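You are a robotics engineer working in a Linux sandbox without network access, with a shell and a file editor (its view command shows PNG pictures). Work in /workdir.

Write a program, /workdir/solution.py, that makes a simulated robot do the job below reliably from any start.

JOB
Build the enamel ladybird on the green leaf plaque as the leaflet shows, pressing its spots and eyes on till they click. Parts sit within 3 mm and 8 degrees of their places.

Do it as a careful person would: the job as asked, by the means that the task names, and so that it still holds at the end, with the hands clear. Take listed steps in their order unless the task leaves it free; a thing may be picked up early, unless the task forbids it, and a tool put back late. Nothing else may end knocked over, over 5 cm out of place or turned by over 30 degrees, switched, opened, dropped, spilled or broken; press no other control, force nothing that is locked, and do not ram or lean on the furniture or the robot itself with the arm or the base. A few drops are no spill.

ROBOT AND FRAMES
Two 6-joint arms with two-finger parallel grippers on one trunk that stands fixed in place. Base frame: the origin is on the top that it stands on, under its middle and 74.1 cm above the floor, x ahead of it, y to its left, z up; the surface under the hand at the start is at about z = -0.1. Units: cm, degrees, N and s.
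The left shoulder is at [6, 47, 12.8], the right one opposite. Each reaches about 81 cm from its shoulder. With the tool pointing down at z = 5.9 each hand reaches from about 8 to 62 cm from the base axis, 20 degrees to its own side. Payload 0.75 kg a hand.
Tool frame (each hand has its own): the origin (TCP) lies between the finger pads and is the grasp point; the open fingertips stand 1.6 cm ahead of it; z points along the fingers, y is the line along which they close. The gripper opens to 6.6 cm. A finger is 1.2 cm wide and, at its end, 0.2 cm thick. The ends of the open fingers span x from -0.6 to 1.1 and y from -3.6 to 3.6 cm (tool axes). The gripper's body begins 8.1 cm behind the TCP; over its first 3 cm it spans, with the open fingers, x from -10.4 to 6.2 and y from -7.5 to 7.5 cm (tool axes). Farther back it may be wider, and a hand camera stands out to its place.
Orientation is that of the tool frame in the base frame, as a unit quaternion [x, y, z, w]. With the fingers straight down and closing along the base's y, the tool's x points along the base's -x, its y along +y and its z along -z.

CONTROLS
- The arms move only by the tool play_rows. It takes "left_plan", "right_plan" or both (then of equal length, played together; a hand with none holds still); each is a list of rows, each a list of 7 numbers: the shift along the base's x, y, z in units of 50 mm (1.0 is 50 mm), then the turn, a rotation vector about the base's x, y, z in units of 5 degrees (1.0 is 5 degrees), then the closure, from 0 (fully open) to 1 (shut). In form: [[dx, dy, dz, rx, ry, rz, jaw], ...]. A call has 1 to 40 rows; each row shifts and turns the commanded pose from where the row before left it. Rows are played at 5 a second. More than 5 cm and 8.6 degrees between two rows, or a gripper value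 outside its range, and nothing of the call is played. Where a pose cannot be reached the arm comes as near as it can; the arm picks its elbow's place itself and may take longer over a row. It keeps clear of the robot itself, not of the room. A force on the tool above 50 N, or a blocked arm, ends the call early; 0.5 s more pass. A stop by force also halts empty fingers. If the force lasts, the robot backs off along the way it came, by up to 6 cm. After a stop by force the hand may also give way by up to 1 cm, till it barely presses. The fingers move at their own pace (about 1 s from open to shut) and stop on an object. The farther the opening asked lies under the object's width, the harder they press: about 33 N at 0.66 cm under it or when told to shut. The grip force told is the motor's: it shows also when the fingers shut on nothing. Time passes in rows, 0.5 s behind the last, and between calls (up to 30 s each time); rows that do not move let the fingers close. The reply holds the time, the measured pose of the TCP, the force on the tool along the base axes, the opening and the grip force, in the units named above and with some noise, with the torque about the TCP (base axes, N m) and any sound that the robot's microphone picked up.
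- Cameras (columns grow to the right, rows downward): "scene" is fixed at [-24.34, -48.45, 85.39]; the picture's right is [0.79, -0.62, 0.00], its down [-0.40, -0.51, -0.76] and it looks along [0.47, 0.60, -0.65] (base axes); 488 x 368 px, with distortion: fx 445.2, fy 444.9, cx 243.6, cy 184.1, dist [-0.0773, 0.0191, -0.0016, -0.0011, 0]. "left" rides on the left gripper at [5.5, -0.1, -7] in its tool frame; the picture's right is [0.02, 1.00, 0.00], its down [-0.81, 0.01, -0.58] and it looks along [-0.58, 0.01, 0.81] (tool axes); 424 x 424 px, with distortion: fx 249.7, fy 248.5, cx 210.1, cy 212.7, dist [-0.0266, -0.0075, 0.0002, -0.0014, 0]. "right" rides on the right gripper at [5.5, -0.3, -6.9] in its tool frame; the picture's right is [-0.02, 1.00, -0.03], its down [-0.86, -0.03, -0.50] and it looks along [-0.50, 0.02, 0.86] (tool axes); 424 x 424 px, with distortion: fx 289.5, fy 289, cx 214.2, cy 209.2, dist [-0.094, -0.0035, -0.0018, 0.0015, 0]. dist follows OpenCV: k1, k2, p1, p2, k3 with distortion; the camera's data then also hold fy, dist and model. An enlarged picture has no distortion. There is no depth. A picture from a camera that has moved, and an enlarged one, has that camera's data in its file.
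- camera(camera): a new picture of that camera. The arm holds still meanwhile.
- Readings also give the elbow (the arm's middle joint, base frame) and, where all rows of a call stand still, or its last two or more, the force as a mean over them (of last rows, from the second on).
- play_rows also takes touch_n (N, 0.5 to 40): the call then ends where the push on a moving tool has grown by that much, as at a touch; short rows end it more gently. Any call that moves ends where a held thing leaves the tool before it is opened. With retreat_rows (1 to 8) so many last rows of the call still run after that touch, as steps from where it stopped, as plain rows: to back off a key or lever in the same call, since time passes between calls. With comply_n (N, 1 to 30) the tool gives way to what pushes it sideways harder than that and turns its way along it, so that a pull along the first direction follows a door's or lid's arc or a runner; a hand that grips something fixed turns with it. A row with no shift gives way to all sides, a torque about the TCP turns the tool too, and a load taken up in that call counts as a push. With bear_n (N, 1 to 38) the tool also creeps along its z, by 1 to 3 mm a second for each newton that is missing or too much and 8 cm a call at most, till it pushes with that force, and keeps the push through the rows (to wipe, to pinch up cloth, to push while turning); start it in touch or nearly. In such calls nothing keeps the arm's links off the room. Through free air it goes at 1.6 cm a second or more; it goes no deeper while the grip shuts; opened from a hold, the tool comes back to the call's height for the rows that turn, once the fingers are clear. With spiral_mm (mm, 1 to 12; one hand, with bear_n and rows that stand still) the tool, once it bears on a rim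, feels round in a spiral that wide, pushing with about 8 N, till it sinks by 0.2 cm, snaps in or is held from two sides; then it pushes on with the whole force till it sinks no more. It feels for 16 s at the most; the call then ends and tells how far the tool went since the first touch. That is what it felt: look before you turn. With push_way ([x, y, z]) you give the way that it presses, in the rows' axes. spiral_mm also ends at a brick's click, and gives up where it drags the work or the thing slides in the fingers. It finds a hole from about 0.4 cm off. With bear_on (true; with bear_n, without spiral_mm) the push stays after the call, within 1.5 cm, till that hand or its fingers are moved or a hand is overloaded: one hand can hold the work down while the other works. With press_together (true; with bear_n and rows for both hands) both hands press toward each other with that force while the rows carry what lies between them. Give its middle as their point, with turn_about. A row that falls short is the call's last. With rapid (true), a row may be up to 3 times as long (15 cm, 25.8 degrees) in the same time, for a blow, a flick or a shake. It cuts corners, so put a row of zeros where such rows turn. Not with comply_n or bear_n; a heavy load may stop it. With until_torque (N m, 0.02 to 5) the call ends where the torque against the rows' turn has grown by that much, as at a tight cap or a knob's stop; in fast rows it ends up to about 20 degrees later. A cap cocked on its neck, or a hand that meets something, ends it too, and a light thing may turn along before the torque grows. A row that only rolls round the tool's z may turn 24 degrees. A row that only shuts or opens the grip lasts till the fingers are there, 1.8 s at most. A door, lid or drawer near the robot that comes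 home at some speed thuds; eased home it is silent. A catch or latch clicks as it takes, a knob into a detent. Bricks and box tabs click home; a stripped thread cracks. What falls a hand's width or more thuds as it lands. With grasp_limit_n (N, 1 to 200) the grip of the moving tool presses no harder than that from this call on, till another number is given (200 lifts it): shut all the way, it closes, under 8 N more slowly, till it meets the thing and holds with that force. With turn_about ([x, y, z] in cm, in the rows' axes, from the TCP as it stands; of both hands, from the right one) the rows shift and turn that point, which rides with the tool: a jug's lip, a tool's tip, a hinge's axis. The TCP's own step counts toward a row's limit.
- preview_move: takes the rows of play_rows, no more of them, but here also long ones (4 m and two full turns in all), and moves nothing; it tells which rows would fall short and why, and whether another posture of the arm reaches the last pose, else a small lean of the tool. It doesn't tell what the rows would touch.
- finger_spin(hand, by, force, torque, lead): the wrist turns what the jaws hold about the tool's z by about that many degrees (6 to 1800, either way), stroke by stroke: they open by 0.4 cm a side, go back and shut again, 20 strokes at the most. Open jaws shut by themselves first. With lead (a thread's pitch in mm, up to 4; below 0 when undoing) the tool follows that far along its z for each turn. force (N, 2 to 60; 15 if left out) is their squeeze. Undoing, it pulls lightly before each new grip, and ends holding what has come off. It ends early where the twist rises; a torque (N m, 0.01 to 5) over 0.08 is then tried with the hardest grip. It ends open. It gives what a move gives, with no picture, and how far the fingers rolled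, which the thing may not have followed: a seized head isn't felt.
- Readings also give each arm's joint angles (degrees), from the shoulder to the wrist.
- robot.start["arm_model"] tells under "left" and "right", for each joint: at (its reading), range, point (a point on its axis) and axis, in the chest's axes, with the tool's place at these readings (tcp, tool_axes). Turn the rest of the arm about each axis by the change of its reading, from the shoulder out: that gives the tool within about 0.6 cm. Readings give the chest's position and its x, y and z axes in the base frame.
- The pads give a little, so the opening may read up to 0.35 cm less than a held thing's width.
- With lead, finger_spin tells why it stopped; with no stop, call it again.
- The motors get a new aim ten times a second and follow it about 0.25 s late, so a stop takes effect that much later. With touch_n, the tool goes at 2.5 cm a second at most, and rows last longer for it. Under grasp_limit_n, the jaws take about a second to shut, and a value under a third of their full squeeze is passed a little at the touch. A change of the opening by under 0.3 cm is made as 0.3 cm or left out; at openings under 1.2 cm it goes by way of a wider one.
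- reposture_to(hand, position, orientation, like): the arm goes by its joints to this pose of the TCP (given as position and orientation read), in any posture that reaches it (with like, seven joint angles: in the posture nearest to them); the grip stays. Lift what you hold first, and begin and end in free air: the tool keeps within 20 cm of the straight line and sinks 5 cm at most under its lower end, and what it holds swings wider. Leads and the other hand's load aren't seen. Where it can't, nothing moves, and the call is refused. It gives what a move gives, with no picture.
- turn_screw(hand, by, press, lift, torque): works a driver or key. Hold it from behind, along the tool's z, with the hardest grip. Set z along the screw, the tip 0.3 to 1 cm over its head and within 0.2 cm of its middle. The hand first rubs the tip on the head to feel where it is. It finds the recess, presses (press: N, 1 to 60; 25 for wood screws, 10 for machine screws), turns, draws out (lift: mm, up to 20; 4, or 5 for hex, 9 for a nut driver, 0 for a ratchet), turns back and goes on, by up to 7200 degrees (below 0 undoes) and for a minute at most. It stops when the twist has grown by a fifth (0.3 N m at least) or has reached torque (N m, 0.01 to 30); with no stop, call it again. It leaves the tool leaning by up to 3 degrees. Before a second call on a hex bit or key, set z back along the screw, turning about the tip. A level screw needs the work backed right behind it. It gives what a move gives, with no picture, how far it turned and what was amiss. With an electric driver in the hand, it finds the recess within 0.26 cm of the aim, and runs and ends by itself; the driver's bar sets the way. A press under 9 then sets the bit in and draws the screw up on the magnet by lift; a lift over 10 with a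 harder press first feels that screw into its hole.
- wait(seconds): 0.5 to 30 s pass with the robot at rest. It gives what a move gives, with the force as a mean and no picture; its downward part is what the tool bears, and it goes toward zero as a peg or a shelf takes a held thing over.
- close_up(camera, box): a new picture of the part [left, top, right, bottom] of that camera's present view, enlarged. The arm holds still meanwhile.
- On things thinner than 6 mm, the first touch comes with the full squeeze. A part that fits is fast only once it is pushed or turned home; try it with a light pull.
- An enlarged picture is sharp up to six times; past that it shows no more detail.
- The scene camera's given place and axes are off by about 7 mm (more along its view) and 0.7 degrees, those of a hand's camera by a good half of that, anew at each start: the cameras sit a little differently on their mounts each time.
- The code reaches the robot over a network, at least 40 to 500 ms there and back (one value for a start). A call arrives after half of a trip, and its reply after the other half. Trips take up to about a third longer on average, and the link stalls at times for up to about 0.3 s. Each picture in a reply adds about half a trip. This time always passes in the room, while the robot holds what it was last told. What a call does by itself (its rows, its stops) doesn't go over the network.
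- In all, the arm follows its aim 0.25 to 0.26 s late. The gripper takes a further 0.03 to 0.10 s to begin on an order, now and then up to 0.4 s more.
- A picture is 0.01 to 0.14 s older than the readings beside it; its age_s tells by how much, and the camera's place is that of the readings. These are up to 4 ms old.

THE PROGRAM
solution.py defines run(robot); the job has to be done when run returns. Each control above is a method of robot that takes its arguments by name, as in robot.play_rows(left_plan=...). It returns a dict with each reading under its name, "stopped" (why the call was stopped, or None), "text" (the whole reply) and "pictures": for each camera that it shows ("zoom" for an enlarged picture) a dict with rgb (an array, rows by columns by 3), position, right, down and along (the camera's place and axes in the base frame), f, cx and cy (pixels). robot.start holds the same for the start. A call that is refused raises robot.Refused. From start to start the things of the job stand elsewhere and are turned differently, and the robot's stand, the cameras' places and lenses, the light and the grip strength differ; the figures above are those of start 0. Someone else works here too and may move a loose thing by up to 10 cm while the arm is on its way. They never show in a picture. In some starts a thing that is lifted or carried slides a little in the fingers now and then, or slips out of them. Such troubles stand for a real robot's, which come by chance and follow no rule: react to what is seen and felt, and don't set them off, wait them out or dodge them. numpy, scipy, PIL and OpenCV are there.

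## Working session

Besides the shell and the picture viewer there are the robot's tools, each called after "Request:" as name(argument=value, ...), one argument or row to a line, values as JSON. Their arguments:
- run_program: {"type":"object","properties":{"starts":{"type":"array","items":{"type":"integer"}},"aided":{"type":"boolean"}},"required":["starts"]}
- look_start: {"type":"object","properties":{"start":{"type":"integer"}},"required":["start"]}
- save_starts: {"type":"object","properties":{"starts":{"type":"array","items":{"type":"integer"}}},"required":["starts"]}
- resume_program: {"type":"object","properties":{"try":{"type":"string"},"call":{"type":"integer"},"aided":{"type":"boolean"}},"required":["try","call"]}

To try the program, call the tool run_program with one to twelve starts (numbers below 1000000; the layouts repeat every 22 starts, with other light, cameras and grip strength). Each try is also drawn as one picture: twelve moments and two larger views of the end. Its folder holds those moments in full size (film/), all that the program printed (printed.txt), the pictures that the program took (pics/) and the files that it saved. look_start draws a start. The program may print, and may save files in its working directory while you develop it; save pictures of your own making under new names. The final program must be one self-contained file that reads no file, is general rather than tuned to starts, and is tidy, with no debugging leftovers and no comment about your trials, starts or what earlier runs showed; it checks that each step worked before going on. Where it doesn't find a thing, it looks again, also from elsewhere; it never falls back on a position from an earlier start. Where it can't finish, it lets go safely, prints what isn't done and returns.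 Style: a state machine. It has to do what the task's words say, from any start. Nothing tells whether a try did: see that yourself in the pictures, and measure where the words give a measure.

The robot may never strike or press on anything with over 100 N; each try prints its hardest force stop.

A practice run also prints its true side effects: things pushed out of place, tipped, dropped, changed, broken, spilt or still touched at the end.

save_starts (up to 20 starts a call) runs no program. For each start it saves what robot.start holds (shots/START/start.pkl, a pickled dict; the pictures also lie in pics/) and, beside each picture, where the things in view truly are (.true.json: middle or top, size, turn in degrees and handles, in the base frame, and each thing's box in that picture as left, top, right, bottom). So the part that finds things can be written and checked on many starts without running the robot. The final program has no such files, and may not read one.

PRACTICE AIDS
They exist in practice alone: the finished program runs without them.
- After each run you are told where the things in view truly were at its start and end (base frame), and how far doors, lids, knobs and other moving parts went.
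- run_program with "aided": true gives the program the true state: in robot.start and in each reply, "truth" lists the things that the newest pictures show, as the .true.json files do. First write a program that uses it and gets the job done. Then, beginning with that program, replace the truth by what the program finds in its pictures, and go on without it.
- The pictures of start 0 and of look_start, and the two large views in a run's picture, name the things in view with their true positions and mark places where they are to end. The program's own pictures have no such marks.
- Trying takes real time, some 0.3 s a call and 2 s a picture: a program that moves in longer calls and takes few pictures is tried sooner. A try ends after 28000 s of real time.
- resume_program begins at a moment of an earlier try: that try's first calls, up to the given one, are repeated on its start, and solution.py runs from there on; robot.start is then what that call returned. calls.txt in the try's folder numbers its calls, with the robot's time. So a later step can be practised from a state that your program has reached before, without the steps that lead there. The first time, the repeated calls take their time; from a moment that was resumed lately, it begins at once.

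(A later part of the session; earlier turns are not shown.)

```bash
cd /workdir && cat src/30_vision.py src/40_arm.py
```

```text
# ---------------------------------------------------------------- fitting solids to pictures

class Picture:
    """An undistorted picture; points are given in its camera's frame."""

    def __init__(self, data):
        self.rgb = np.asarray(data["rgb"])
        self.f = float(data["f"])
        self.middle = np.array([data["cx"], data["cy"]], float) - 0.5
        self.shape = np.array(self.rgb.shape[1::-1])
        axes = np.column_stack([data["right"], data["down"], data["along"]])
        self.told = pose(data["position"], Rotation.from_matrix(axes).as_matrix())
        self.tone = cv2.GaussianBlur(np.sqrt(self.rgb.astype(np.float32) + 40) * 22, (0, 0), 0.7)

    def project(self, points):
        return self.middle + self.f * points[..., :2] / np.maximum(points[..., 2:], 0.1)

    def ray(self, pixels):
        xy = (np.asarray(pixels, float) - self.middle) / self.f
        return np.concatenate([xy, np.ones_like(xy[..., :1])], -1)

    def shows(self, pixels, margin=3):
        return ((pixels > margin) & (pixels < self.shape - 1 - margin)).all(-1)

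    def sample(self, pixels, image=None):
        image = self.tone if image is None else image
        return cv2.remap(image, pixels.astype(np.float32), None, cv2.INTER_LINEAR,
                         borderMode=cv2.BORDER_REPLICATE)

    def edges_near(self, pixels, normals, reach):
        """Offsets and strengths of the colour steps along each normal."""
        steps = np.arange(-reach - 2, reach + 3)
        line = pixels[:, None] + steps[:, None] * normals[:, None]
        side = (normals[:, ::-1] * [1, -1])[:, None]
        strips = [self.sample(line + k * side) for k in (-2, -1, 0, 1, 2)]
        mean = sum(strips) / 5
        across = norm(mean[:, 2:] - mean[:, :-2])
        along = norm(strips[4] - strips[0])[:, 2:-2] / 2
        left, peak, right = across[:, :-2], across[:, 1:-1], across[:, 2:]
        found = (peak > left) & (peak >= right) & (peak > 1.3 * along)
        shift = 0.5 * (right - left) / np.maximum(2 * peak - left - right, 1e-3)
        strength = np.where(found, np.maximum(peak - EDGE_NOISE, 0), 0)
        return steps[2:-2] + np.clip(shift, -0.5, 0.5), strength


EDGE_NOISE = 2.5


def outline_samples(solids, placed, picture, screens=(), spacing=5.0):
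    """Points on the visible edges of the solids (their frame), and the edges' ways.

    placed takes the solids into the camera's frame; screens are (solids, placed,
    margin) of other things that may stand in the way.
    """
    eye = inv(placed)[:3, 3]
    ends = np.vstack([solid.points[solid.edges(eye)] for solid in solids])
    seen = apply(placed, ends)
    pixels = picture.project(seen)
    length = np.minimum(norm(pixels[:, 1] - pixels[:, 0]), 1500) * (seen[..., 2].min(1) > 1)
    length *= (pixels.max(1) > 0).all(1) & (pixels.min(1) < picture.shape).all(1)
    total = np.cumsum(length)
    marks = np.arange(spacing / 2, total[-1], spacing)
    edge = np.searchsorted(total, marks)
    ways = ends[edge, 0] - ends[edge, 1]
    points = ends[edge, 1] + ways * ((total[edge] - marks) / length[edge])[:, None]
    keep = picture.shows(picture.project(apply(placed, points)))
    points, ways = points[keep], ways[keep]
    for bodies, where, margin in [(solids, placed, -0.004), *screens]:
        back = inv(where)
        local = apply(back @ placed, points)
        keep = ~np.any([body.hides(local, back[:3, 3], margin) for body in bodies], 0)
        points, ways = points[keep], ways[keep]
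    return points, ways / norm(ways)[:, None]


def outline_pixels(points, ways, placed, picture):
    pixels = picture.project(apply(placed, points))
    along = picture.project(apply(placed, points + 0.01 * ways)) - pixels
    return pixels, along[:, ::-1] * [1, -1] / (norm(along)[:, None] + 1e-9)


def best_shift(picture, pixels, normals, reach):
    """The shift in the picture, within reach, that lays an outline best on its edges."""
    shrink = max(1.0, reach / 24)
    tone = cv2.resize(picture.tone, None, fx=1 / shrink, fy=1 / shrink, interpolation=cv2.INTER_AREA)
    gx, gy = cv2.Sobel(tone, -1, 1, 0) / 4, cv2.Sobel(tone, -1, 0, 1) / 4
    whole = (gx * gx + gy * gy).sum(2) + 1e-6
    r = int(np.ceil(reach / shrink))
    cells = np.round((pixels + 0.5) / shrink - 0.5).astype(int).clip(0, np.array(whole.shape[::-1]) - 1)
    bins = np.round(np.arctan2(normals[:, 1], normals[:, 0]) / np.pi * 12).astype(int) % 12
    score = np.zeros((2 * r + 1, 2 * r + 1))
    for k in np.unique(bins):
        part = ((gx * np.cos(k * np.pi / 12) + gy * np.sin(k * np.pi / 12)) ** 2).sum(2)
        answer = (part / whole) ** 4 * part / (part + 100)
        answer = np.pad(cv2.GaussianBlur(answer, (0, 0), 1.0), r)
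        for u, v in cells[bins == k]:
            score += answer[v:v + 2 * r + 1, u:u + 2 * r + 1]
    grid = np.mgrid[-r:r + 1, -r:r + 1]
    score *= 1 - 0.15 * (grid ** 2).sum(0) / r ** 2
    v, u = np.unravel_index(score.argmax(), score.shape)
    return np.array([u - r, v - r]) * shrink


class Fit:
    """Moves solids till their edges lie on those of one or more pictures.

    place(x) gives, for each picture, the solids' transform into its camera's frame.
    x starts at zero and is expected within spread. slack is how far off (cm) the
    solids may be at first. support tells what share of their edges was found.
    """

    def __init__(self, solids, pictures, place, spread, screens=None, slack=0.0, blur=0.12):
        self.solids, self.pictures, self.place = solids, pictures, place
        self.screens = screens or [()] * len(pictures)
        self.spread = np.asarray(spread, float)
        self.x = np.zeros(len(self.spread))
        self.information = np.diag(self.spread ** -2)
        self.support, self.count = 0.0, 0
        if slack:
            self._slide(slack)
        for width in (blur, blur / 2.5, 0):
            self._settle(width)

    def _samples(self):
        """For each picture: it, the outline's pixels, normals, pixels per cm and Jacobian."""
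        steps = self.spread * 1e-3
        nudged = [self.place(self.x + step) for step in np.diag(steps)]
        for k, (picture, placed) in enumerate(zip(self.pictures, self.place(self.x))):
            points, ways = outline_samples(self.solids, placed, picture, self.screens[k])
            if len(points) < 60:
                points, ways = outline_samples(self.solids, placed, picture, self.screens[k], 2.0)
            if len(points) < 6:
                continue
            pixels, normals = outline_pixels(points, ways, placed, picture)
            moved = [picture.project(apply(other[k], points)) - pixels for other in nudged]
            zoom = picture.f / np.median(apply(placed, points)[:, 2])
            yield picture, pixels, normals, zoom, np.stack(moved, -1) / steps

    def _solve(self, rows, values, weights):
        prior = self.spread ** -2
        self.information = (rows.T * weights) @ rows + np.diag(prior)
        return np.linalg.solve(self.information, (rows.T * weights) @ values - prior * self.x)

    def _slide(self, slack):
        for picture, pixels, normals, zoom, jacobian in self._samples():
            shift = best_shift(picture, pixels, normals, slack * zoom)
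            rows = jacobian.reshape(-1, len(self.x))
            self.x = self.x + self._solve(rows, np.tile(shift, len(pixels)), 4 / len(pixels))
            return

    def _settle(self, width):
        found = []
        for picture, pixels, normals, zoom, jacobian in self._samples():
            sigma = max(width * zoom, 1.2)
            offsets, strength = picture.edges_near(pixels, normals, int(2.5 * sigma + 2))
            found.append((np.einsum("nk,nkp->np", normals, jacobian), offsets,
                          strength / (strength + 12), sigma))
        if not found:
            self.support, self.count = 0.0, 0
            return
        rows = np.vstack([item[0] for item in found])
        step = np.zeros(len(self.x))
        for narrow in (1, 1, 0.85, 0.7, 0.6, 0.5, 0.5, 0.5):
            values, weights, hits = [], [], []
            for own, offsets, trust, sigma in found:
                sigma = max(sigma * narrow, 0.8)
                miss = offsets - (own @ step)[:, None]
                pull = trust * np.exp(-0.5 * (miss / sigma) ** 2)
                total = pull.sum(1)
                values.append((pull * offsets).sum(1) / (total + 1e-9))
                weights.append(total / (total + 0.25) / sigma ** 2 * 0.3)
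                hits.append(((trust > 0.1) & (abs(miss) < 1.5)).any(1))
            step = self._solve(rows, np.concatenate(values), np.concatenate(weights))
        self.x = self.x + step
        self.count = len(rows)
        self.support = np.concatenate(hits).mean()


# ---------------------------------------------------------------- the arms
# Hand frame: origin between the fingertips' ends, z toward the wrist, camera on the -x side.

TOOL_TO_HAND = pose((0.23, 0, 1.9), np.diag([-1.0, 1.0, -1.0]))
HAND_TO_TOOL = inv(TOOL_TO_HAND)
REAL_JOINTS = [0, 1, 3, 4, 5, 6]
FRICTION = np.array([0.32, 0.6, 0.36, 0.2, 0.2, 0.45])      # lead of a joint's aim before it moves
STIFFNESS = np.array([43, 265, 227, 78, 37, 10.4]) * 1.745   # N cm per degree
FULL_OPENING, FULL_STRETCH = 6.63, 58.5
SETTLED = np.array([0.012, 0.012, 0.02, 0.1, 0.1, 0.1])
GRIPPER = np.array([point for block in (
    ((-2.7, 2.7), (-4, 4), (6.5,)),                             # the fingers' roots
    ((-3.2, 0, 3.4), np.linspace(-7.6, 7.6, 7), (8.3, 12.3)),   # their rail
    ((-6.7,), (-1, 1), (8, 10)),                                # the camera
    ((5.5, 8, 10.8), (-2.5, 2.5), (11.5, 16.5)),                # the bracket opposite
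    ((-4, 4), (-4, 4), (17, 24)),                               # the wrist
) for point in itertools.product(*block)])


def gap(now, target):
    """Shift and rotation vector from one pose to another, in base axes."""
    return np.r_[target[:3, 3] - now[:3, 3], rotvec(target[:3, :3] @ now[:3, :3].T)]


def moved(t, by):
    """A pose shifted, and turned about its own origin, in base axes."""
    return pose(t[:3, 3] + by[:3], rot(by[3:]) @ t[:3, :3])


def raised(t, height):
    return pose((0, 0, height)) @ t


def finger(inner, side, length):
    """The end of a finger, without the edges where it is cut off."""
    solid = Solid(np.vstack([level(box(-0.467 - 0.282 * z, 0.467 + 0.153 * z, side * (inner + 0.015 * z),
                                       side * (inner + 0.167 + 0.247 * z)), z) for z in (0, length)]))
    real = solid.points[solid.ends][..., 2].min(1) < length
    solid.ends, solid.faces, solid.sharp = solid.ends[real], solid.faces[real], solid.sharp[real]
    return solid


def finger_solids(opening):
    return [finger(opening / 2 + 0.06, side, 8.0) for side in (1, -1)]


def finger_points(opening):
    """Points on the fingers' corners, for keeping them off things."""
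    return np.array([(x, side * (opening / 2 + y), z) for z in (0, 0.35, 0.7, 1.4, 2.2, 3, 5)
                     for x in (-0.467 - 0.282 * z, 0, 0.467 + 0.153 * z)
                     for y in (0.06, 0.23 + 0.247 * z) for side in (1, -1)])


class Chain:
    """One arm's kinematics, from joint angles to the hand frame and back."""

    def __init__(self, start, side):
        model = start["arm_model"][side]
        chest = pose(np.subtract(start[side + "_position"], model["tcp"]))
        self.zero, self.range, points, axes = (np.array(model[key], float)[REAL_JOINTS]
                                               for key in ("at", "range", "point", "axis"))
        self.points, self.axes = apply(chest, points), axes / norm(axes)[:, None]
        turn = Rotation.from_matrix(np.transpose(model["tool_axes"])).as_matrix()
        self.hand = chest @ pose(model["tcp"], turn) @ TOOL_TO_HAND
        self.shoulder = self.points[1]
        self.wrist = apply(inv(self.hand), self.points[4])

    def jacobian(self, joints):
        """The hand's pose, and its shift and turn per degree of each joint."""
        t, points, axes = np.eye(4), [], []
        for point, axis, angle in zip(self.points, self.axes, joints - self.zero):
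            points.append(t[:3, :3] @ point + t[:3, 3])
            axes.append(t[:3, :3] @ axis)
            turn = rot(axis * angle)
            t = t @ pose(point - turn @ point, turn)
        t = t @ self.hand
        return t, np.vstack([np.radians(np.cross(axes, t[:3, 3] - points)).T, np.transpose(axes)])

    def forward(self, joints):
        return self.jacobian(joints)[0]

    def inverse(self, target, joints, weights=(1, 1, 1, 0.3, 0.3, 0.3), hold=0.0):
        """Joint angles near the given ones that come closest to the target."""
        first, weights = joints, np.array(weights, float)
        for _ in range(30):
            hand, jacobian = self.jacobian(joints)
            rows = jacobian * weights[:, None]
            step = np.linalg.solve(rows.T @ rows + (hold + 1e-5) * np.eye(6),
                                   rows.T @ (gap(hand, target) * weights) + hold * (first - joints))
            joints = joints + step * min(1, 20 / (abs(step).max() + 1e-9))
            joints[:5] = np.clip(joints[:5], *self.range[:5].T)
            if abs(step).max() < 0.01:
                break
        return joints

    def bearing(self, point):
        return np.degrees(np.arctan2(*(point - self.shoulder)[1::-1]))

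    def stretch(self, hand):
        return norm(apply(hand, self.wrist) - self.shoulder)

    def _polar(self, joints):
        """The hand's bearing, reach, height, yaw (with whole turns) and lean."""
        hand = self.forward(joints)
        turned = yaw_of(self.hand) + (joints - self.zero)[[0, 5]] @ np.sign(self.axes[[0, 5], 2])
        lean = rotvec(rot((0, 0, -yaw_of(hand))) @ hand[:3, :3])
        return np.r_[self.bearing(hand[:3, 3]), norm(hand[:2, 3] - self.shoulder[:2]), hand[2, 3],
                     turned + wrap(yaw_of(hand) - turned), lean]

    def route(self, begin, end, drawn_in=0.0):
        """Joint angles along a way round the shoulder that keeps a held part level.

        With drawn_in the hand first comes that share of the way to an easy reach.
        """
        stops = [self._polar(begin), self._polar(end)]
        if drawn_in:
            stops[1:1] = [stop + drawn_in * (28 - stop[1]) * np.eye(7)[1] for stop in stops]
        route = [begin]
        for a, b in zip(stops, stops[1:]):
            count = int(max(abs(b - a) / [2.5, 2, 2, 5, 3, 3, 3])) + 1
            for bearing, reach, z, yaw, *lean in np.linspace(a, b, count + 1)[1:]:
                place = rot((0, 0, bearing)) @ [reach, 0, z] + self.shoulder * [1, 1, 0]
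                hand = flat(*place, yaw) @ pose(turn=lean)
                excess = max(self.stretch(hand) - FULL_STRETCH - 0.5, 0)
                hand[:3, 3] -= rot((0, 0, bearing)) @ [1.1 * excess, 0, 0]
                route.append(self.inverse(hand, route[-1]))
        return route

    def solve(self, target):
        """Elbow-up joint angles for a pose, or None if it is not comfortably in reach."""
        wrist = apply(target, self.wrist)
        if self.stretch(target) > FULL_STRETCH:
            return None
        joints = np.array([0.0, 5.0, 100.0, 0.0, 75.0, 0.0])
        joints[0] = self.zero[0] + self.axes[0, 2] * (self.bearing(wrist) - self.bearing(self.points[4]))
        hand, jacobian = self.jacobian(joints)
        joints[5] = np.sign(jacobian[5, 5]) * yaw_of(target @ inv(hand))
        joints = self.inverse(target, joints)
        joints[5] = wrap(joints[5])
        inside = (joints > self.range[:, 0] + 9).all() and (joints < self.range[:, 1] - 9).all()
        if inside and joints[4] > 15 and abs(gap(self.forward(joints), target)).max() < 0.05:
            return joints
        return None


class Arm:
    """An arm with its camera. Poses are true ones, as far as it has been calibrated."""

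    def __init__(self, robot, side):
        self.robot, self.side = robot, side
        self.chain = Chain(robot.start, side)
        self.offsets = np.zeros(6)      # true joint angles minus read ones
        self.lead = np.zeros(6)         # the joints' aims minus their angles, within friction
        self.excess = np.zeros(6)       # and beyond it, as gathered in fine moves
        self.jaw = self.load = 0.0
        self.clicked = False
        self.read(robot.start)
        self.told_mount = inv(self.hand) @ Picture(robot.start["pictures"][side]).told
        self.mount = self.told_mount

    def read(self, reply):
        told = pose(reply[self.side + "_position"],
                    Rotation.from_quat(reply[self.side + "_orientation"]).as_matrix())
        rounded = np.array(reply[self.side + "_joint angles"], float)[REAL_JOINTS]
        self.angles = self.chain.inverse(told @ TOOL_TO_HAND, rounded, (100, 100, 100, 25, 25, 25), 900)
        self.opening = reply[self.side + "_gripper_width"]
        self.force = np.array(reply[self.side + "_force"], float)
        self.listen(reply)

    def listen(self, reply):
        self.clicked |= bool(re.search("heard:.*(snap|click)", reply["text"]))

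    @property
    def holding(self):
        return self.jaw == 1 and self.opening > 0.15

    @property
    def joints(self):
        return self.angles + self.offsets

    @property
    def hand(self):
        return self.chain.forward(self.joints)

    @property
    def camera(self):
        return self.hand @ self.mount

    def play(self, steps, **options):
        """Plays rows given as shifts (cm) and turns (degrees) of the tool."""
        rows = []
        for step in np.asarray(steps, float):
            count = int(max(norm(step[:3]) / 4, norm(step[3:]) / 7)) + 1
            rows += [(step / count / 5).tolist() + [self.jaw]] * count
        for first in range(0, len(rows), 40):
            reply = self.robot.play_rows(**{self.side + "_plan": rows[first:first + 40]}, **options)
            self.read(reply)
            if reply["stopped"]:
                self.lead, self.excess, self.load = np.zeros(6), np.zeros(6), 0.0
                return False
        return True

    def play_aims(self, aims, **options):
        """Moves the joints' aims through these angles, the first being the present ones."""
        tools = [self.chain.forward(aim) @ HAND_TO_TOOL for aim in aims]
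        return self.play([gap(a, b) for a, b in zip(tools, tools[1:])], **options)

    def open_to(self, opening, **options):
        self.jaw = float(np.clip(1 - opening / FULL_OPENING, 0, 1))
        for _ in range(6):
            before = self.opening
            self.play(np.zeros((2, 6)), **options)
            if abs(self.opening - before) < 0.1 or abs(self.opening - opening) < 0.1:
                break

    def has_lost(self):
        """Whether the fingers, given time to shut, hold nothing."""
        self.open_to(0)
        return not self.holding

    def follow(self, path, turn=True):
        """Leads the hand through nearby poses, a row each, aiming ahead for the friction.

        Rows that turn are less exact than those that only shift, so fine moves do not turn.
        """
        joints, lead = self.joints, self.lead
        steps = []
        for target in path:
            hand, jacobian = self.chain.jacobian(joints)
            wanted, back = gap(hand, target), np.linalg.inv(jacobian)
            step, went = np.zeros(6), np.zeros(6)
            for _ in range(150):
                miss = (wanted - jacobian @ went) * [1, 1, 1, turn, turn, turn]
                step += 0.6 * (miss - np.clip(miss, -SETTLED, SETTLED))
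                ahead = lead + back @ step
                went = ahead - np.clip(ahead, -FRICTION, FRICTION)
            joints, lead = joints + went, ahead - went
            steps.append(gap(hand @ HAND_TO_TOOL, moved(hand, step) @ HAND_TO_TOOL) if turn else step)
        if not self.play(steps):
            return False
        ahead = lead + joints - self.joints
        self.lead = np.clip(ahead, -FRICTION, FRICTION)
        self.excess = self.excess + ahead - self.lead
        return True

    def slide(self, target, pace=1.0, turn=True):
        """A straight move, pace cm a row."""
        hand = self.hand
        way = gap(hand, target)
        count = int(max(norm(way[:3]) / pace, norm(way[3:]) / 4)) + 1
        done = self.follow([moved(hand, way * (k + 1) / count) for k in range(count)], turn)
        self.excess = np.zeros(6)
        return done

    def lift(self, height):
        """Straight up, slowly at first."""
        self.ease()
        hand = self.hand
        self.slide(raised(hand, min(height, 0.8)), 0.12, turn=False)
        return self.slide(raised(hand, height), 0.8, turn=False)

    def lower(self, point, goal, gate, within=0.06):
        """Brings a point of the hand frame straight down on the goal, and tells how far above it ended.

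        It passes the height gate only when it is centred, and gives up where something bears it.
        """
        waited, stalled, self.excess = 0, 0, np.zeros(6)
        for _ in range(60):
            miss = goal - apply(self.hand, point)
            height = -miss[2]
            if height < 0.05 or stalled > 6:
                break
            if height > gate and not stalled:
                self.excess = np.zeros(6)
            step = min(np.clip(0.4 * (height - gate), 0.08, 0.4), height)
            if gate - 0.05 < height < gate + 0.2 and norm(miss[:2]) > within and waited < 6:
                step, waited = 0, waited + 1
            sideways = miss[:2] * (0.3 if stalled > 1 and height < gate else 1)
            if not self.follow([moved(self.hand, np.r_[sideways, -step, 0, 0, 0])], turn=False):
                break
            sunk = height + goal[2] - apply(self.hand, point)[2]
            stalled = 0 if sunk > 0.03 else stalled + (step > 0)
        return apply(self.hand, point)[2] - goal[2]

    def set_down(self, height):
        """Lowers the hand by about this height, or till something bears it; tells how much was left."""
        z, stalled, self.excess = self.hand[2, 3] - height, 0, np.zeros(6)
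        while height > 0.05 and stalled < 5 and self.follow([raised(self.hand, -np.clip(height / 2, 0.1, 0.4))], False):
            stalled += self.hand[2, 3] - z > height - 0.03
            height = self.hand[2, 3] - z
        self.ease()
        return height

    def ease(self):
        """Stops pushing on what has held the hand back."""
        back = -(self.chain.jacobian(self.joints)[1] @ self.excess) * [1, 1, 1, 0, 0, 0]
        self.excess = np.zeros(6)
        if norm(back) > 0.15:
            self.play([back / 3] * 3)

    def wiggle(self, point, angle):
        """Turns the hand to and fro about the upright through one of its points, still bearing down."""
        joints, pivot = self.joints, pose(apply(self.hand, point))
        tools = [pivot @ flat(0, 0, 0, angle * np.sin(phase)) @ inv(pivot) @ self.hand @ HAND_TO_TOOL
                 for phase in np.linspace(0, 2 * np.pi, 17)]
        if self.play([gap(a, b) for a, b in zip(tools, tools[1:])]):
            self.excess = self.excess + joints - self.joints

    def push(self, force):
        """Bears down with this force (N), by aiming each joint as far ahead as it has to give."""
        give = -np.degrees(self.chain.jacobian(self.joints)[1][2]) / STIFFNESS
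        ramp = np.r_[np.linspace(self.load, force, int(abs(force - self.load) / 2) + 2), force, force]
        self.load = force
        return self.play_aims([self.angles + give * load for load in ramp])

    def swing(self, route):
        """Plays a route of joint angles through free air."""
        leads = [self.lead]
        for step in np.diff(route, axis=0):
            leads.append(np.clip(leads[-1] + step, -FRICTION, FRICTION))
        aims = [joints - self.offsets + lead for joints, lead in zip(route, leads)]
        self.lead = leads[-1]
        return self.play_aims(aims + aims[-1:])

    def look(self, points=None, margin=1.15):
        """A picture of the whole view, or enlarged around these points."""
        low, high = np.zeros(2), np.full(2, 424.0)
        if points is not None:
            data = self.robot.start["pictures"][self.side]
            seen = apply(inv(self.camera), points)
            xy = np.clip(seen[:, :2] / np.maximum(seen[:, 2:], 1), -1.1, 1.1)
            r2 = (xy ** 2).sum(1, keepdims=True)
            xy *= 1 + data["dist"][0] * r2 + data["dist"][1] * r2 ** 2
            pixels = np.clip(xy * data["f"] + [data["cx"], data["cy"]], low, high)
            side = np.clip(np.ptp(pixels, axis=0).max() * margin, high[0] / 5.5, high[0])
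            low = np.clip((pixels.max(0) + pixels.min(0) - side) / 2, 0, high - side)
            high = low + side
        reply = self.robot.close_up(camera=self.side, box=[float(v) for v in (*low, *high)])
        self.listen(reply)
        picture = Picture(reply["pictures"]["zoom"])
        self.angles = self.chain.inverse(picture.told @ inv(self.told_mount), self.angles)
        picture.side, picture.camera = self.side, self.camera
        picture.angles, picture.opening = self.angles, self.opening
        picture.fingers = (finger_solids(self.opening), inv(self.mount), 0.12)
        return picture
```

```bash
cd /workdir && cat src/50_calibration.py src/60_finding.py src/65_boards.py
```

```text
# ---------------------------------------------------------------- calibration on the plaque

def on_plane(picture, pixels, z):
    """Where the rays through these pixels meet the level z."""
    rays = picture.ray(pixels) @ picture.camera[:3, :3].T
    eye = picture.camera[:3, 3]
    return eye + rays * (z - eye[2]) / np.minimum(rays[..., 2:], -0.05)


def sight(solids, picture, placed, spread, screens=(), slack=0.0, blur=0.12):
    """Fits all six freedoms of the solids' pose in one picture."""
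    fit = Fit(solids, [picture], lambda x: [placed @ pose(x[:3], x[3:])], spread, [screens], slack, blur)
    fit.placed = fit.place(fit.x)[0]
    return fit


def sight_fingers(pictures, mount):
    """Fits the hand's pose before its camera to pictures of the fingers at several openings."""
    def place(x):
        return [inv(mount) @ pose(x[:3], x[3:6]) @ np.diag([1.0, side, 1, 1])
                @ pose((0, picture.opening / 2 + 0.06 + x[6], 0)) for picture in pictures for side in (1, -1)]

    tips = [finger(pictures[0].opening / 2 + 0.06, side, 3.0) for side in (1, -1)]
    mount = inv(sight(tips, pictures[0], inv(mount), (0.6, 0.6, 0.6, 0.01, 0.01, 0.01), (), 1.3, 0.25).placed)
    fit = Fit([finger(0, 1, 3.0)], [picture for picture in pictures for _ in range(2)], place,
              (1, 1, 1, 0.3, 0.3, 0.3, 0.1), blur=0.2)
    fit.placed = inv(mount) @ pose(fit.x[:3], fit.x[3:6])
    fit.information = inv(inv(fit.information)[:6, :6] + np.diag([0.01] * 3 + [3] * 3) ** 2)
    return fit


def plaque_guesses(picture, table):
    """Poses of the green ovals of about the leaf's size, along the oval or along what is on it."""
    colour = cv2.GaussianBlur(picture.rgb, (0, 0), 1.0) + 12.0
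    red, green, blue = np.moveaxis(colour / np.median(colour / colour[..., 1:2], (0, 1)), 2, 0)
    greenness = np.log(green / red) * (green > blue)
    for least in (0.3, 0.15, 0.45):
        mask = cv2.morphologyEx((greenness > least).astype(np.uint8), cv2.MORPH_OPEN, np.ones((5, 5)))
        for contour in cv2.findContours(mask, cv2.RETR_EXTERNAL, cv2.CHAIN_APPROX_SIMPLE)[0]:
            outline = on_plane(picture, cv2.convexHull(contour)[:, 0], table + LEAF_TOP)[:, :2]
            m = cv2.moments(outline.astype(np.float32))
            if not 280 < m["m00"] < 700:
                continue
            inside = cv2.fillConvexPoly(np.zeros_like(mask), cv2.convexHull(contour), 1)
            warm = cv2.morphologyEx(inside * (greenness < 0.05) * (red > 1.15 * blue), cv2.MORPH_OPEN, np.ones((7, 7)))
            if warm.sum() < 50:
                continue
            body = on_plane(picture, np.argwhere(warm)[:, ::-1], table + BODY_TOP)[:, :2]
            for spread in (np.cov(body.T), [[m["mu20"], m["mu11"]], [m["mu11"], m["mu02"]]]):
                axis = np.linalg.eigh(spread)[1][:, 1]
                for half in (0, 180):
                    yield flat(m["m10"] / m["m00"], m["m01"] / m["m00"], table,
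                               np.degrees(np.arctan2(axis[1], axis[0])) + half)


def search_plaque(picture, solids, table, size):
    """The best fit of the plaque, with what is built on it, anywhere in the picture; or None."""
    best = None
    for guess in plaque_guesses(picture, table):
        fit = sight(solids, picture, inv(picture.camera) @ guess @ scaling(size),
                    (2, 2, 3, 4, 4, 8), [picture.fingers], 1.5, 0.8)
        fit = sight(solids, picture, fit.placed, (2, 2, 3, 4, 4, 8), [picture.fingers], 0, 0.4)
        if fit.support > (best.support if best else 0.55) and fit.count > 100:
            best = fit
    return best


class Calibration:
    """Joint offsets and camera mounts of both arms, with the table's height and the kit's size.

    They are solved from sightings of the plaque and of each hand's own fingers.
    """

    ARM_SPREAD = [0.7, 1, 1, 3, 3, 3, 0.6, 0.6, 0.6, 0.4, 0.4, 0.4]

    def __init__(self, arms):
        self.arms, self.sightings = arms, []
        self.x = np.r_[np.zeros(24), 0.0, 1.0]
        self.expected = self.x.copy()
        self.spread = np.r_[self.ARM_SPREAD * 2, 0.8, 0.05]

    table = property(lambda self: self.x[24])
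    size = property(lambda self: self.x[25])
    plaque = property(lambda self: flat(*self.x[-3:-1], self.table, self.x[-1]))

    def _own(self, x, arm):
        own = x[12 * self.arms.index(arm):][:12]
        return own[:6], arm.told_mount @ pose(own[6:9], own[9:])

    def new_place(self, plaque):
        """Later sightings are of the plaque in a new place."""
        place = [*plaque[:2, 3], yaw_of(plaque)]
        self.x, self.expected = np.r_[self.x, place], np.r_[self.expected, place]
        self.spread = np.r_[self.spread, 30, 30, 90]

    def add_fingers(self, arm, fit):
        self._add(lambda x: self._own(x, arm)[1] @ fit.placed, fit)

    def add_plaque(self, arm, picture, fit):
        seen, at = scaling(1 / norm(fit.placed[:3, 0])) @ fit.placed, len(self.x) - 3

        def error(x):
            offsets, mount = self._own(x, arm)
            plaque = flat(x[at], x[at + 1], x[24], x[at + 2]) @ scaling(x[25])
            return inv(plaque) @ arm.chain.forward(picture.angles + offsets) @ mount @ scaling(x[25]) @ seen

        self._add(error, fit)

    def _add(self, error, fit):
        floor = np.diag([0.015] * 3 + [0.03] * 3) ** 2
        self.sightings.append((error, np.linalg.cholesky(inv(inv(fit.information) + floor)).T))
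        for tolerance in (1e4, 60, 25):
            misses = self._misses(self.x)
            rows = np.stack([(self._misses(self.x + step) - misses).ravel()
                             for step in np.eye(len(self.x)) * 1e-4], -1) / 1e-4
            weights = np.repeat(1 / (1 + (misses ** 2).sum(1) / tolerance), 6)
            prior = self.spread ** -2
            self.x = self.x - np.linalg.solve((rows.T * weights) @ rows + np.diag(prior),
                                              (rows.T * weights) @ misses.ravel() + prior * (self.x - self.expected))
        for arm in self.arms:
            arm.offsets, arm.mount = self._own(self.x, arm)

    def _misses(self, x):
        return np.array([root @ gap(np.eye(4), error(x)) for error, root in self.sightings])


def viewpoint(arm, target, distance, turn):
    """The hand's pose, turned so, from which the camera has the target clear of the fingers."""
    camera = pose(turn=turn) @ arm.mount
    return pose(target - apply(camera, rot((19, 0, 0)) @ [0, 0, distance]), turn)


def varied_postures(arm, target, count):
    """Postures with a view of the target that differ as much as they can."""
    chance, postures = np.random.default_rng(0), []
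    for _ in range(3000):
        turn = rot([*chance.uniform(-32, 32, 2), 0]) @ rot((0, 0, chance.uniform(-180, 180)))
        hand = viewpoint(arm, target, chance.uniform(20, 42), turn)
        sightline = (hand @ arm.mount)[:3, 3] - target
        if hand[2, 3] > target[2] + 12 and sightline[2] > 0.72 * norm(sightline) \
                and apply(hand, GRIPPER)[:, 0].max() < target[0] + 14 and tilt_of(hand) < 36:
            joints = arm.chain.solve(hand)
            if joints is not None and abs(joints[3]) < 50:
                postures.append(joints)
                if len(postures) == 70:
                    break
    chosen = [arm.joints]
    for _ in range(min(count, len(postures))):
        chosen.append(max(postures, key=lambda joints: norm((joints - chosen) * [2, 2, 1.5, 1, 1, 0.4]).min()))
    return sorted(chosen[1:], key=lambda joints: joints[5])


# ---------------------------------------------------------------- finding parts

CELLS = 5       # per cm, in a picture's plan view
WAYS = 24       # directions of an edge's normal


def silhouette(solids, picture, placed):
    mask = np.zeros(picture.rgb.shape[:2], np.uint8)
    for solid in solids:
        pixels = picture.project(apply(placed, solid.points)).clip(-9000, 9000)
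        cv2.fillConvexPoly(mask, cv2.convexHull(np.round(pixels * 8).astype(np.int32)), 1, shift=3)
    return mask


class PlanView:
    """A picture's edges as seen from above, sorted by their direction."""

    def __init__(self, picture, z, middle, half):
        self.z, self.corner = z, np.asarray(middle)[:2] - half
        count = int(2 * half * CELLS)
        self.xy = np.dstack(np.mgrid[:count, :count]) / CELLS + self.corner
        toward = picture.camera[:2, 3] - self.xy
        (low, _), (high, self.shown) = (self._edges(picture, height) for height in (z, z + 1))
        self.shown &= norm(toward) < 1.35 * (picture.camera[2, 3] - z)
        self.answers = []
        for k, normal in enumerate(circle(0, 0, 1, WAYS)):
            k %= WAYS // 2
            answer = np.maximum(high[k], low[k] * (toward @ normal > 0))
            self.answers.append(np.pad(cv2.blur(cv2.dilate(answer, np.ones((2, 2))), (2, 2), anchor=(0, 0)), 8 * CELLS))

    def _edges(self, picture, z):
        pixels = picture.project(apply(inv(picture.camera), np.dstack([self.xy, np.full(self.xy.shape[:2], z)])))
        fingers = cv2.dilate(silhouette(picture.fingers[0], picture, picture.fingers[1]), np.ones((17, 17)))
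        shown = picture.shows(pixels) & (picture.sample(pixels.clip(-9, 999), fingers) == 0)
        fine = picture.f / (picture.camera[2, 3] - z) / CELLS
        tone = picture.sample(pixels.clip(-9, 999), cv2.GaussianBlur(picture.tone, (0, 0), 0.3 * fine))
        gx, gy = cv2.Sobel(tone, -1, 0, 1) / 4, cv2.Sobel(tone, -1, 1, 0) / 4
        xx, yy, xy = (gx * gx).sum(2), (gy * gy).sum(2), (gx * gy).sum(2)
        whole = xx + yy + 1e-3
        strength = whole / (whole + 400) * shown
        return [((c * c * xx + s * s * yy + 2 * c * s * xy) / whole) ** 4 * strength
                for c, s in circle(0, 0, 1, WAYS)[:WAYS // 2].astype(np.float32)], shown

    def matches(self, kind, size, least=0.55):
        """Poses where the kind's outline lies on edges, the best first."""
        yaws = [0] if kind.round else np.arange(0, 360, 7.5)
        every = 1 + len(kind.rim) // 60
        best, best_yaw = np.zeros((2, *self.shown.shape), np.float32)
        count = len(best)
        for yaw in yaws:
            turn = rot((0, 0, yaw))[:2, :2]
            cells = np.round((kind.rim[::every] - kind.middle[:2]) @ turn.T * size * CELLS).astype(int) + 8 * CELLS
            ways = np.round(np.arctan2(*(kind.normals[::every] @ turn.T).T[::-1]) / 2 / np.pi * WAYS).astype(int)
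            score = sum(self.answers[k][i:i + count, j:j + count] for k, (i, j) in zip(ways, cells)) / len(cells)
            best_yaw[score > best] = yaw
            best = np.maximum(best, score)
        peaks = np.argwhere((best >= cv2.dilate(best, np.ones((7, 7)))) & (best > least) & self.shown)
        return [(best[i, j], flat(*self.xy[i, j], self.z, best_yaw[i, j]) @ pose(-size * kind.middle * [1, 1, 0]))
                for i, j in sorted(peaks, key=lambda peak: -best[tuple(peak)])]


def fit_part(kind, size, pictures, guess, things=(), fallen=False, slack=0.0, blur=0.25):
    """Fits a part among things that may hide it; its height and tilt too, if it has fallen on them."""
    spread = np.array((1, 1, 1, 20, 20, 20) if fallen else
                      (1, 1, 0.03, 0, 0, 0 if kind.round and tilt_of(guess) < 20 else 10))
    freedoms, middle = np.eye(6)[spread > 0], pose(kind.middle * size)
    views = [inv(picture.camera) for picture in pictures]
    near = [solid for solid in things if solid.distance((guess @ middle)[None, :3, 3])[0] < kind.radius + 2]

    def where(x):
        return moved(guess @ middle, x @ freedoms) @ inv(middle)

    fit = Fit(kind.solids, pictures, lambda x: views @ where(x) @ scaling(size), spread[spread > 0],
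              [[picture.fingers] + [(near, view, -0.1)] * bool(near) for picture, view in zip(pictures, views)],
              slack, blur)
    fit.pose = where(fit.x)
    return fit


def turned(kind, size, where, turn):
    """A part's pose, turned about its middle and its own axes."""
    return where @ pose(kind.middle * size, turn) @ pose(-kind.middle * size)


def has_colour(kind, picture, placed, cast):
    """Whether the picture has the kind's colour there; cast is the table's colour to that camera."""
    mask = silhouette(kind.solids, picture, placed)
    free = silhouette(picture.fingers[0], picture, picture.fingers[1]) == 0
    away = cv2.distanceTransform(1 - mask, cv2.DIST_L2, 3) * placed[2, 3] / picture.f
    around = picture.rgb[free & (away > 0.3) & (away < 1.2)] + 10.0
    inside = picture.rgb[free & (cv2.erode(mask, np.ones((3, 3))) > 0)] + 10.0
    if min(len(around), len(inside)) < 5:
        return False
    dark, light = np.percentile(inside.max(1), (15, 80)) / np.percentile(around.max(1), 70)
    red, green, blue = np.log(inside / cast).T
    redness, yellowness = np.median(red - green), np.median((red + green) / 2 - blue)
    grey = abs(redness) < 0.15 and yellowness < 0.12
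    return {"red": redness > 0.3, "gold": yellowness > 0.12 and -0.05 < redness < 0.4,
            "black": grey and dark < 0.75, "white": grey and light > 0.9}[kind.colour]


class Part:
    """A loose part, and how well it matched."""

    def __init__(self, kind, where, size, score):
        self.kind, self.pose, self.size, self.score = kind, where, size, score

    @property
    def placed(self):
        return self.pose @ scaling(self.size)

    @property
    def middle(self):
        return apply(self.placed, self.kind.middle)

    @property
    def solids(self):
        return [solid.at(self.placed) for solid in self.kind.solids]

    def overlaps(self, solids):
        core = level(self.kind.rim - 0.25 * self.kind.normals, 0.5)
        return clearance(solids, apply(self.placed, np.vstack([core, self.kind.middle]))) < 0


def find_parts(picture, kinds, size, z, middle, cast):
    """The parts of these kinds that lie flat on the level z, around a point."""
    view, parts = PlanView(picture, z, middle, 18), []
    for kind in kinds:
        for score, guess in view.matches(kind, size)[:24]:
            if has_colour(kind, picture, inv(picture.camera) @ guess @ scaling(size), cast):
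                fit = max((fit_part(kind, size, [picture], turned(kind, size, guess, (0, 0, half)))
                           for half in ((0, 180) if kind in (LEG, FEELER) else (0,))), key=lambda fit: fit.support)
                if score + fit.support > 1.45:
                    parts.append(Part(kind, fit.pose, size, score + fit.support))
    return parts


def distinct(parts):
    """The best matches that do not lie in each other."""
    kept = []
    for part in sorted(parts, key=lambda part: 0.2 * part.kind.round - part.score):
        near = [other for other in kept if norm(other.middle - part.middle) < other.kind.radius + part.kind.radius]
        if not any(part.overlaps(other.solids) or other.overlaps(part.solids) for other in near):
            kept.append(part)
    return kept


def suspects(picture, kind, size, table, middle, cast, known):
    """Rough matches, at any height, that might be a fallen part and are none of the known ones."""
    matches = [match for height in (0, 1.4, 2.8)
               for match in PlanView(picture, table + height, middle, 14).matches(kind, size, 0.3)[:30]]
    back, found = inv(picture.camera), []
    for score, guess in sorted(matches, key=lambda match: -match[0]):
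        part = Part(kind, guess, size, score)
        ray = apply(back, part.middle)
        if all(norm(np.cross(apply(back, other.middle), ray)) > 0.9 * norm(ray) for other in known + found) \
                and has_colour(kind, picture, back @ part.placed, cast):
            found.append(part)
    return found


def fit_fallen(suspect, eye, pictures, table, things):
    """Fits a part that may lie anyhow, somewhere on the line from the eye through the suspect."""
    kind, size, ray = suspect.kind, suspect.size, suspect.middle - eye

    def best(guesses, blur):
        return max((fit_part(kind, size, pictures, guess, things, True, blur=blur) for guess in guesses),
                   key=lambda fit: fit.support * min(fit.count, 150))

    fit = best([pose(ray / ray[2] * (table + height - suspect.pose[2, 3])) @ suspect.pose
                for height in (0, 0.9, 1.7, 2.5, 3.3, 4.2)], 0.5)
    if kind.round:
        turns = [np.eye(3), rot((0, 180, 0))] + [rot((0, 0, yaw)) @ rot((0, 90, 0)) for yaw in range(0, 360, 45)]
    else:
        turns = [rot((0, 0, yaw)) @ rot((roll, 0, 0)) for yaw in (0, 180) for roll in (0, 25, -25, 80, -80)]
    fit = best([turned(kind, size, fit.pose, turn) for turn in turns], 0.3)
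    fit = best([fit.pose], 0.15)
    return Part(kind, fit.pose, size, 1 + fit.support)


def standing_points(pictures, z):
    """Printed marks well above the table, located from pairs of pictures."""
    sift = cv2.SIFT_create(contrastThreshold=0.02)
    marks = []
    for picture in pictures:
        keys, codes = sift.detectAndCompute(cv2.cvtColor(picture.rgb, cv2.COLOR_RGB2GRAY), None)
        if len(keys):
            rays = picture.ray([key.pt for key in keys]) @ picture.camera[:3, :3].T
            marks.append((picture.camera[:3, 3], rays / norm(rays)[:, None], codes))
    points = [np.empty((0, 3))]
    for (eye, rays, codes), (other, other_rays, other_codes) in itertools.combinations(marks, 2):
        pairs = [m for m in cv2.BFMatcher(crossCheck=True).match(codes, other_codes) if m.distance < 220]
        a, b = rays[[m.queryIdx for m in pairs]], other_rays[[m.trainIdx for m in pairs]]
        across = np.cross(a, b)
        sine = norm(across) + 1e-9
        depth = (np.cross(other - eye, b) * across).sum(1) / sine ** 2
        good = (sine > 0.12) & (abs(across @ (other - eye)) < 0.2 * sine) & (depth > 14) & (depth < 70)
        points.append((eye + a * depth[:, None])[good])
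    points = np.vstack(points)
    return points[points[:, 2] > z + 4]


def board_edge(pictures, face, mark, way):
    """How far across a board's face goes: to the strongest step in colour just beyond its last mark."""
    across = mark + way * np.arange(-1.5, 7, 0.2)
    grid = apply(face, np.stack(np.broadcast_arrays(0, across, np.arange(1, 14, 0.5)[:, None]), -1))
    steps = np.zeros(len(across) - 4)
    for picture in pictures:
        pixels = picture.project(apply(inv(picture.camera), grid))
        pixels = pixels[picture.shows(pixels).all(1)]
        if len(pixels) > 4:
            tone = cv2.blur(picture.sample(pixels), (3, 1))
            steps += np.median(norm(tone[:, 4:] - tone[:, :-4]) * (tone[:, 4:] < tone[:, :-4]).any(2), 0)
    return across[2 + steps.argmax()] + 0.5 * way if steps.max() > 10 else mark + 3 * way


def boards(pictures, z):
    """Leaning boards with print on them, such as the leaflet: each as a solid with what is behind it."""
    chance, points, found = np.random.default_rng(0), standing_points(pictures, z), []
    while len(points) > 25:
        best = np.zeros(len(points), bool)
        for a, b, c in points[chance.integers(len(points), size=(600, 3))]:
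            normal = np.cross(b - a, c - a)
            if norm(normal) > 10 and abs(normal[2]) < 0.7 * norm(normal):
                on = (abs((points - a) @ normal) < 0.5 * norm(normal)) & (norm(points - a) < 35)
                best = on if on.sum() > best.sum() else best
        if best.sum() < 25:
            break
        middle = points[best].mean(0)
        normal = np.linalg.svd(points[best] - middle, full_matrices=False)[2][2]
        normal *= np.sign(normal[:2] @ middle[:2])
        face = flat(*middle, np.degrees(np.arctan2(normal[1], normal[0])))
        face[:2, 2] = -normal[:2] * normal[2] / norm(normal[:2]) ** 2       # its z runs up the slope
        face = face @ pose((0, 0, z - middle[2]))
        marks = apply(inv(face), points[abs((points - middle) @ normal) < 0.7])
        across = np.sort(marks[:, 1])
        across = max(np.split(across, np.flatnonzero(np.diff(across) > 10) + 1), key=len)
        sides = board_edge(pictures, face, across[0], -1), board_edge(pictures, face, across[-1], 1)
        top = max(np.percentile(marks[:, 2], 98) + 4, 0.65 * (sides[1] - sides[0]))
        found.append(Solid(apply(face, np.vstack([level(box(0, 2 + (top - height) * norm(face[:2, 2]), *sides), height)
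                                                  for height in (0, top)]))))
        points = points[(found[-1].distance(points) > 3) & ~best]
    return found
```

```bash
cd /workdir && cat src/70_bench.py
```

```text
# ---------------------------------------------------------------- the bench and the ways to move on it

CARRY = 7.5         # height of the fingertips over the table between places
ROOMY = 1.4         # how much wider than a part the fingers open to take it
LET_GO = 0.7        # and to let it go
STEEPEST = 36       # lean of a hand at the table


class Hindered(Exception):
    """An arm cannot get where it has to."""


class Bench:
    """What is known of the table and the things on it."""

    def __init__(self, robot):
        self.left, self.right = self.arms = [Arm(robot, "left"), Arm(robot, "right")]
        self.table, self.size, self.plaque = 0.0, 1.0, None
        self.loose, self.seated, self.casts = [], [], {}
        self.clutter = np.empty((0, 2))
        self.fixed = [lathe(0, 0, [(5.8, -2), (5.8, 7)], 12), lathe(0, 0, [(3.5, 0), (3.5, 90)], 12)]
        for arm in self.arms:
            x, y, _ = arm.chain.shoulder
            self.fixed += [prism(box(x - 20, x + 9.9, y - 10.4, y + 10.4), -2, 1.0),
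                           lathe(x, y, [(8, 0), (8, 7), (5.5, 9), (5.5, 17)], 12)]

    @property
    def placed(self):
        """Takes the plaque's own frame into the base frame."""
        return self.plaque @ scaling(self.size)

    @property
    def built(self):
        return PLAQUE + [solid for seat in self.seated for solid in seat.solids]

    def sized(self, t):
        """A pose from the kit's drawings, at this kit's size."""
        return pose(t[:3, 3] * self.size, t[:3, :3])

    def things(self, but=None):
        """All solids on the table, in the base frame."""
        return ([solid.at(self.placed) for solid in self.built] + self.fixed
                + [solid for part in self.loose if part is not but for solid in part.solids])

    def count(self, kind):
        return sum(part.kind is kind for part in self.loose)

    def misfit(self, seat, where):
        """How far a part in this pose is from its seat; eight degrees count as 0.3 cm."""
        kind, off = seat.kind, inv(self.plaque @ self.sized(seat.pose)) @ where
        angle = tilt_of(off) / 2 if kind.round else norm(rotvec(off[:3, :3]))
        return max(norm(apply(off, self.size * kind.middle) - self.size * kind.middle), 0.3 * angle / 8)

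    def room(self, hand):
        return clearance(self.fixed, apply(hand, np.vstack([GRIPPER, (0, 3.6, 0), (0, -3.6, 0)])))

    def travel(self, arm, target):
        """Takes the hand through free air, drawn in where something is in the way; it stops if it loses a part."""
        for other in self.arms:
            if other is not arm and abs(other.hand[1, 3] - other.chain.shoulder[1]) > 8 \
                    and (abs(target[1, 3] - arm.chain.shoulder[1]) > 8 or target[1, 3] * other.hand[1, 3] > 0):
                self.park(other)
        goal, needed = arm.chain.solve(target), min(3, self.room(arm.hand), self.room(target)) - 0.3
        holding = arm.holding
        for ways in () if goal is None else ((0, 0.35, 0.7, 1), (0.7, 1), (1,)):
            self.rise(arm)
            options = []
            for drawn_in in ways:
                route = arm.chain.route(arm.joints, goal, drawn_in)
                options.append((min(self.room(arm.chain.forward(joints)) for joints in route), drawn_in, route))
                if options[-1][0] > needed:
                    break
            if arm.swing(max(options)[2]) or (holding and arm.has_lost()):
                return
        raise Hindered(f"the {arm.side} hand does not get to {target[:3, 3].round()}")

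    def rise(self, arm):
        if arm.hand[2, 3] < self.table + CARRY - 1:
            arm.lift(self.table + CARRY - arm.hand[2, 3])

    def park(self, arm):
        self.travel(arm, flat(28, 0.95 * arm.chain.shoulder[1], 22, 0))

    def hover(self, hand):
        return raised(hand, self.table + CARRY - hand[2, 3])

    def view(self, point, distance, radius, aside=(0, 0)):
        """A picture of what lies round a point, from about above it or that far aside; None if no camera gets there."""
        options = []
        for arm in (arm for arm in self.arms if not arm.holding):
            for yaw, lean in itertools.product(range(-180, 180, 30), (15, 0, -15, -30)):
                hand = viewpoint(arm, point, distance, rot((0, 0, yaw)) @ rot((0, lean, 0)))
                joints = arm.chain.solve(hand)
                if joints is not None and abs(joints[3]) < 60 and self.room(hand) > 3.5:
                    off = norm((hand @ arm.mount)[:2, 3] - point[:2] - aside) / distance
                    options.append((max(off, 0.2) + abs(joints - arm.joints).max() / 900
                                    + abs(arm.chain.stretch(hand) - 42) / 100, len(options), arm, hand))
        if not options:
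            return None
        *_, arm, hand = min(options)
        self.travel(arm, hand)
        if arm.jaw:
            arm.open_to(FULL_OPENING)
        return arm.look(level(circle(*point[:2], radius), point[2]), 1.0)

    def scan(self, point, kinds, aside=(0, 0)):
        """Looks at a patch of the table and notes the parts that lie flat on it."""
        picture = self.view(np.append(point[:2], self.table), 36, 13.5, aside)
        if picture:
            leaf = [PLAQUE[0].at(self.placed)]
            found = find_parts(picture, kinds, self.size, self.table, point, self.casts[picture.side])
            self.loose = distinct(self.loose + [part for part in found if not part.overlaps(leaf)
                                                and clearance(self.fixed, part.middle[None]) > 0])

    def find_fallen(self, point, kind, aside=(0, 0)):
        """Looks round a point for a part not yet noted, which may lie anyhow and on anything."""
        picture = self.view(np.append(point[:2], self.table + 1), 32, 11, aside)
        known = self.loose + [Part(kind, self.plaque @ self.sized(seat.pose), self.size, 2)
                              for seat in self.seated if seat.kind is kind]
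        for suspect in suspects(picture, kind, self.size, self.table, point,
                                self.casts[picture.side], known)[:3] if picture else ():
            views = [self.view(suspect.middle, 24, kind.radius + 1.8, side) for side in circle(0, 0, 13, 3)]
            part = fit_fallen(suspect, picture.camera[:3, 3], [view for view in views if view] or [picture],
                              self.table, self.things())
            if part.score > 1.6 and all(norm(part.middle - other.middle) > 0.6 for other in known):
                return part
        return None

    def strain(self, arm, hand, opening, things, least=0.1):
        """How awkward it is to grip or let go in this pose; infinite where it cannot be done."""
        joints = arm.chain.solve(hand)
        if joints is None or arm.chain.solve(self.hover(hand)) is None:
            return np.inf
        body = min(clearance(self.fixed, apply(t, GRIPPER)) for t in (hand, self.hover(hand)))
        fingers = apply(hand, finger_points(opening))
        tips = clearance(things, fingers, 1.0)
        if tilt_of(hand) > 25:
            body = min(body, clearance(things, apply(hand, GRIPPER)), apply(hand, GRIPPER)[:, 2].min() - self.table)
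        if body < 0.8 or tips < least or fingers[:, 2].min() < self.table:
            return np.inf
        return (0.4 * max(arm.chain.stretch(hand) - 52, 0) + 0.06 * tilt_of(hand) + 0.05 * max(35 - joints[4], 0)
                + 0.2 * max(abs(joints[5]) - 158, 0) + max(3 - body, 0) + 6 * max(least + 0.4 - tips, 0))

    def grip(self, kind, turn, lean, along=0.0):
        """The hand's pose on a part, turned and leaning about the middle of its pads."""
        lift = 0.25 + 0.004 * abs(lean) if abs(lean) < 45 else 0.2
        return self.sized(kind.grip) @ flat(along, 0, lift, turn) @ pose(turn=(0, lean, 0)) @ pose((0, 0, -0.25))

    def grips(self, kind):
        """The grips with which a part can be fitted, each with how much it is disliked."""
        return [(self.grip(kind, turn, lean), 1.0 * (kind in (LEG, FEELER) and turn > 0))
                for turn in range(0, 360, 30 if kind.round else 180) for lean in (0, 12, -12, 24, -24)]

    def rough_grips(self, part):
        """Further grips, good enough to fetch a part from an awkward place or to turn it up again."""
        kind = part.kind
        if kind.round and tilt_of(part.pose) > 30:
            up = np.degrees(np.arctan2(part.pose[2, 1], part.pose[2, 0]))
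            return [(self.grip(kind, up + half, way * (tilt_of(part.pose) - gain)), (STEEPEST - gain) / 6)
                    for half, way in ((0, 1), (180, -1)) for gain in (STEEPEST, 24, 10, -10)]
        return [(self.grip(kind, turn, lean, along), 2 + abs(along))
                for turn in range(0, 360, 30 if kind.round else 180) for lean in (0, 18, -18, STEEPEST, -STEEPEST)
                for along in {LEG: (0, 0.8, 1.6), FEELER: (0, 0.9), COLLAR: (0, 1.5, -1.5)}.get(kind, (0,))]

    def takings(self, arm, part, grips):
        """The ways for an arm to take a loose part: (strain, grip), the easiest first."""
        things, opening = self.things(part), min(part.kind.width * self.size + ROOMY, FULL_OPENING)
        ways = [(dislike + self.strain(arm, part.pose @ grip, opening, things), grip) for grip, dislike in grips]
        return sorted((way for way in ways if way[0] < np.inf), key=lambda way: way[0])

    def fitting(self, seat, grip):
        """The easiest way to bring a part so gripped to its seat: (strain, its pose on the plaque)."""
        kind = seat.kind
        things = [solid.at(self.placed) for other in self.seated if other.kind.round for solid in other.solids]
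        ways = []
        for turn in range(0, 360, 30 if kind.round else 360):
            where = self.sized(seat.pose) @ flat(0, 0, 0, turn)
            hand = self.plaque @ where @ grip
            ways.append((self.strain(self.left, hand, kind.width * self.size + LET_GO, things)
                         + abs(wrap(yaw_of(hand) + 30)) / 400, where))
        return min(ways, key=lambda way: way[0])

    def free_place(self, arm, part, grip):
        """The hand's pose for laying a part down on a free place, easy for the left arm too; or None.

        A part that is held the wrong way up is turned as far toward upright as the hand can lean.
        """
        kind, things = part.kind, self.things(part)
        lean = np.degrees(np.arctan2(-grip[2, 0], grip[2, 2]))
        lying = pose(turn=grip[:3, 1] * (np.clip(lean, -STEEPEST, STEEPEST) - lean)) @ pose(-self.size * kind.middle)
        lying = raised(lying, self.table - apply(lying, self.size * kind.points)[:, 2].min())
        yaw = -yaw_of(lying @ grip) if kind.round else yaw_of(part.pose)
        low = [solid for solid in things if solid.points[:, 2].min() < self.table + 0.5]
        spots = sorted(itertools.product(np.arange(12, 46, 2.0), np.arange(-8, 50, 2.0)),
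                       key=lambda xy: max(abs(norm(xy - each.chain.shoulder[:2]) - 36) for each in (arm, self.left)))
        best = (np.inf, None)
        for (x, y), turn in itertools.product(spots, (0, 30, -30, 60, -60, 90, -90)):
            where = flat(x, y, 0, yaw + turn) @ lying
            if max(each.chain.stretch(where @ grip) for each in (arm, self.left)) > FULL_STRETCH + 9:
                continue
            upright = flat(x, y, self.table, yaw + turn) @ pose(-self.size * kind.middle * [1, 1, 0])
            rim = apply(upright @ scaling(self.size), level(kind.rim[::3], 0.6))
            if clearance(low, rim) < 2.2 or (norm(self.clutter[:, None] - rim[:, :2]) < 3).any():
                continue
            strain = min(self.strain(self.left, upright @ self.grip(kind, half, 0), FULL_OPENING, []) for half in (0, 180))
            strain += self.strain(arm, where @ grip, kind.width * self.size + LET_GO, things) / 2
            best = min(best, (strain, where @ grip), key=lambda way: way[0])
            if strain < 0.3 + 0.03 * tilt_of(where @ grip):
                break
        return best[1]
```

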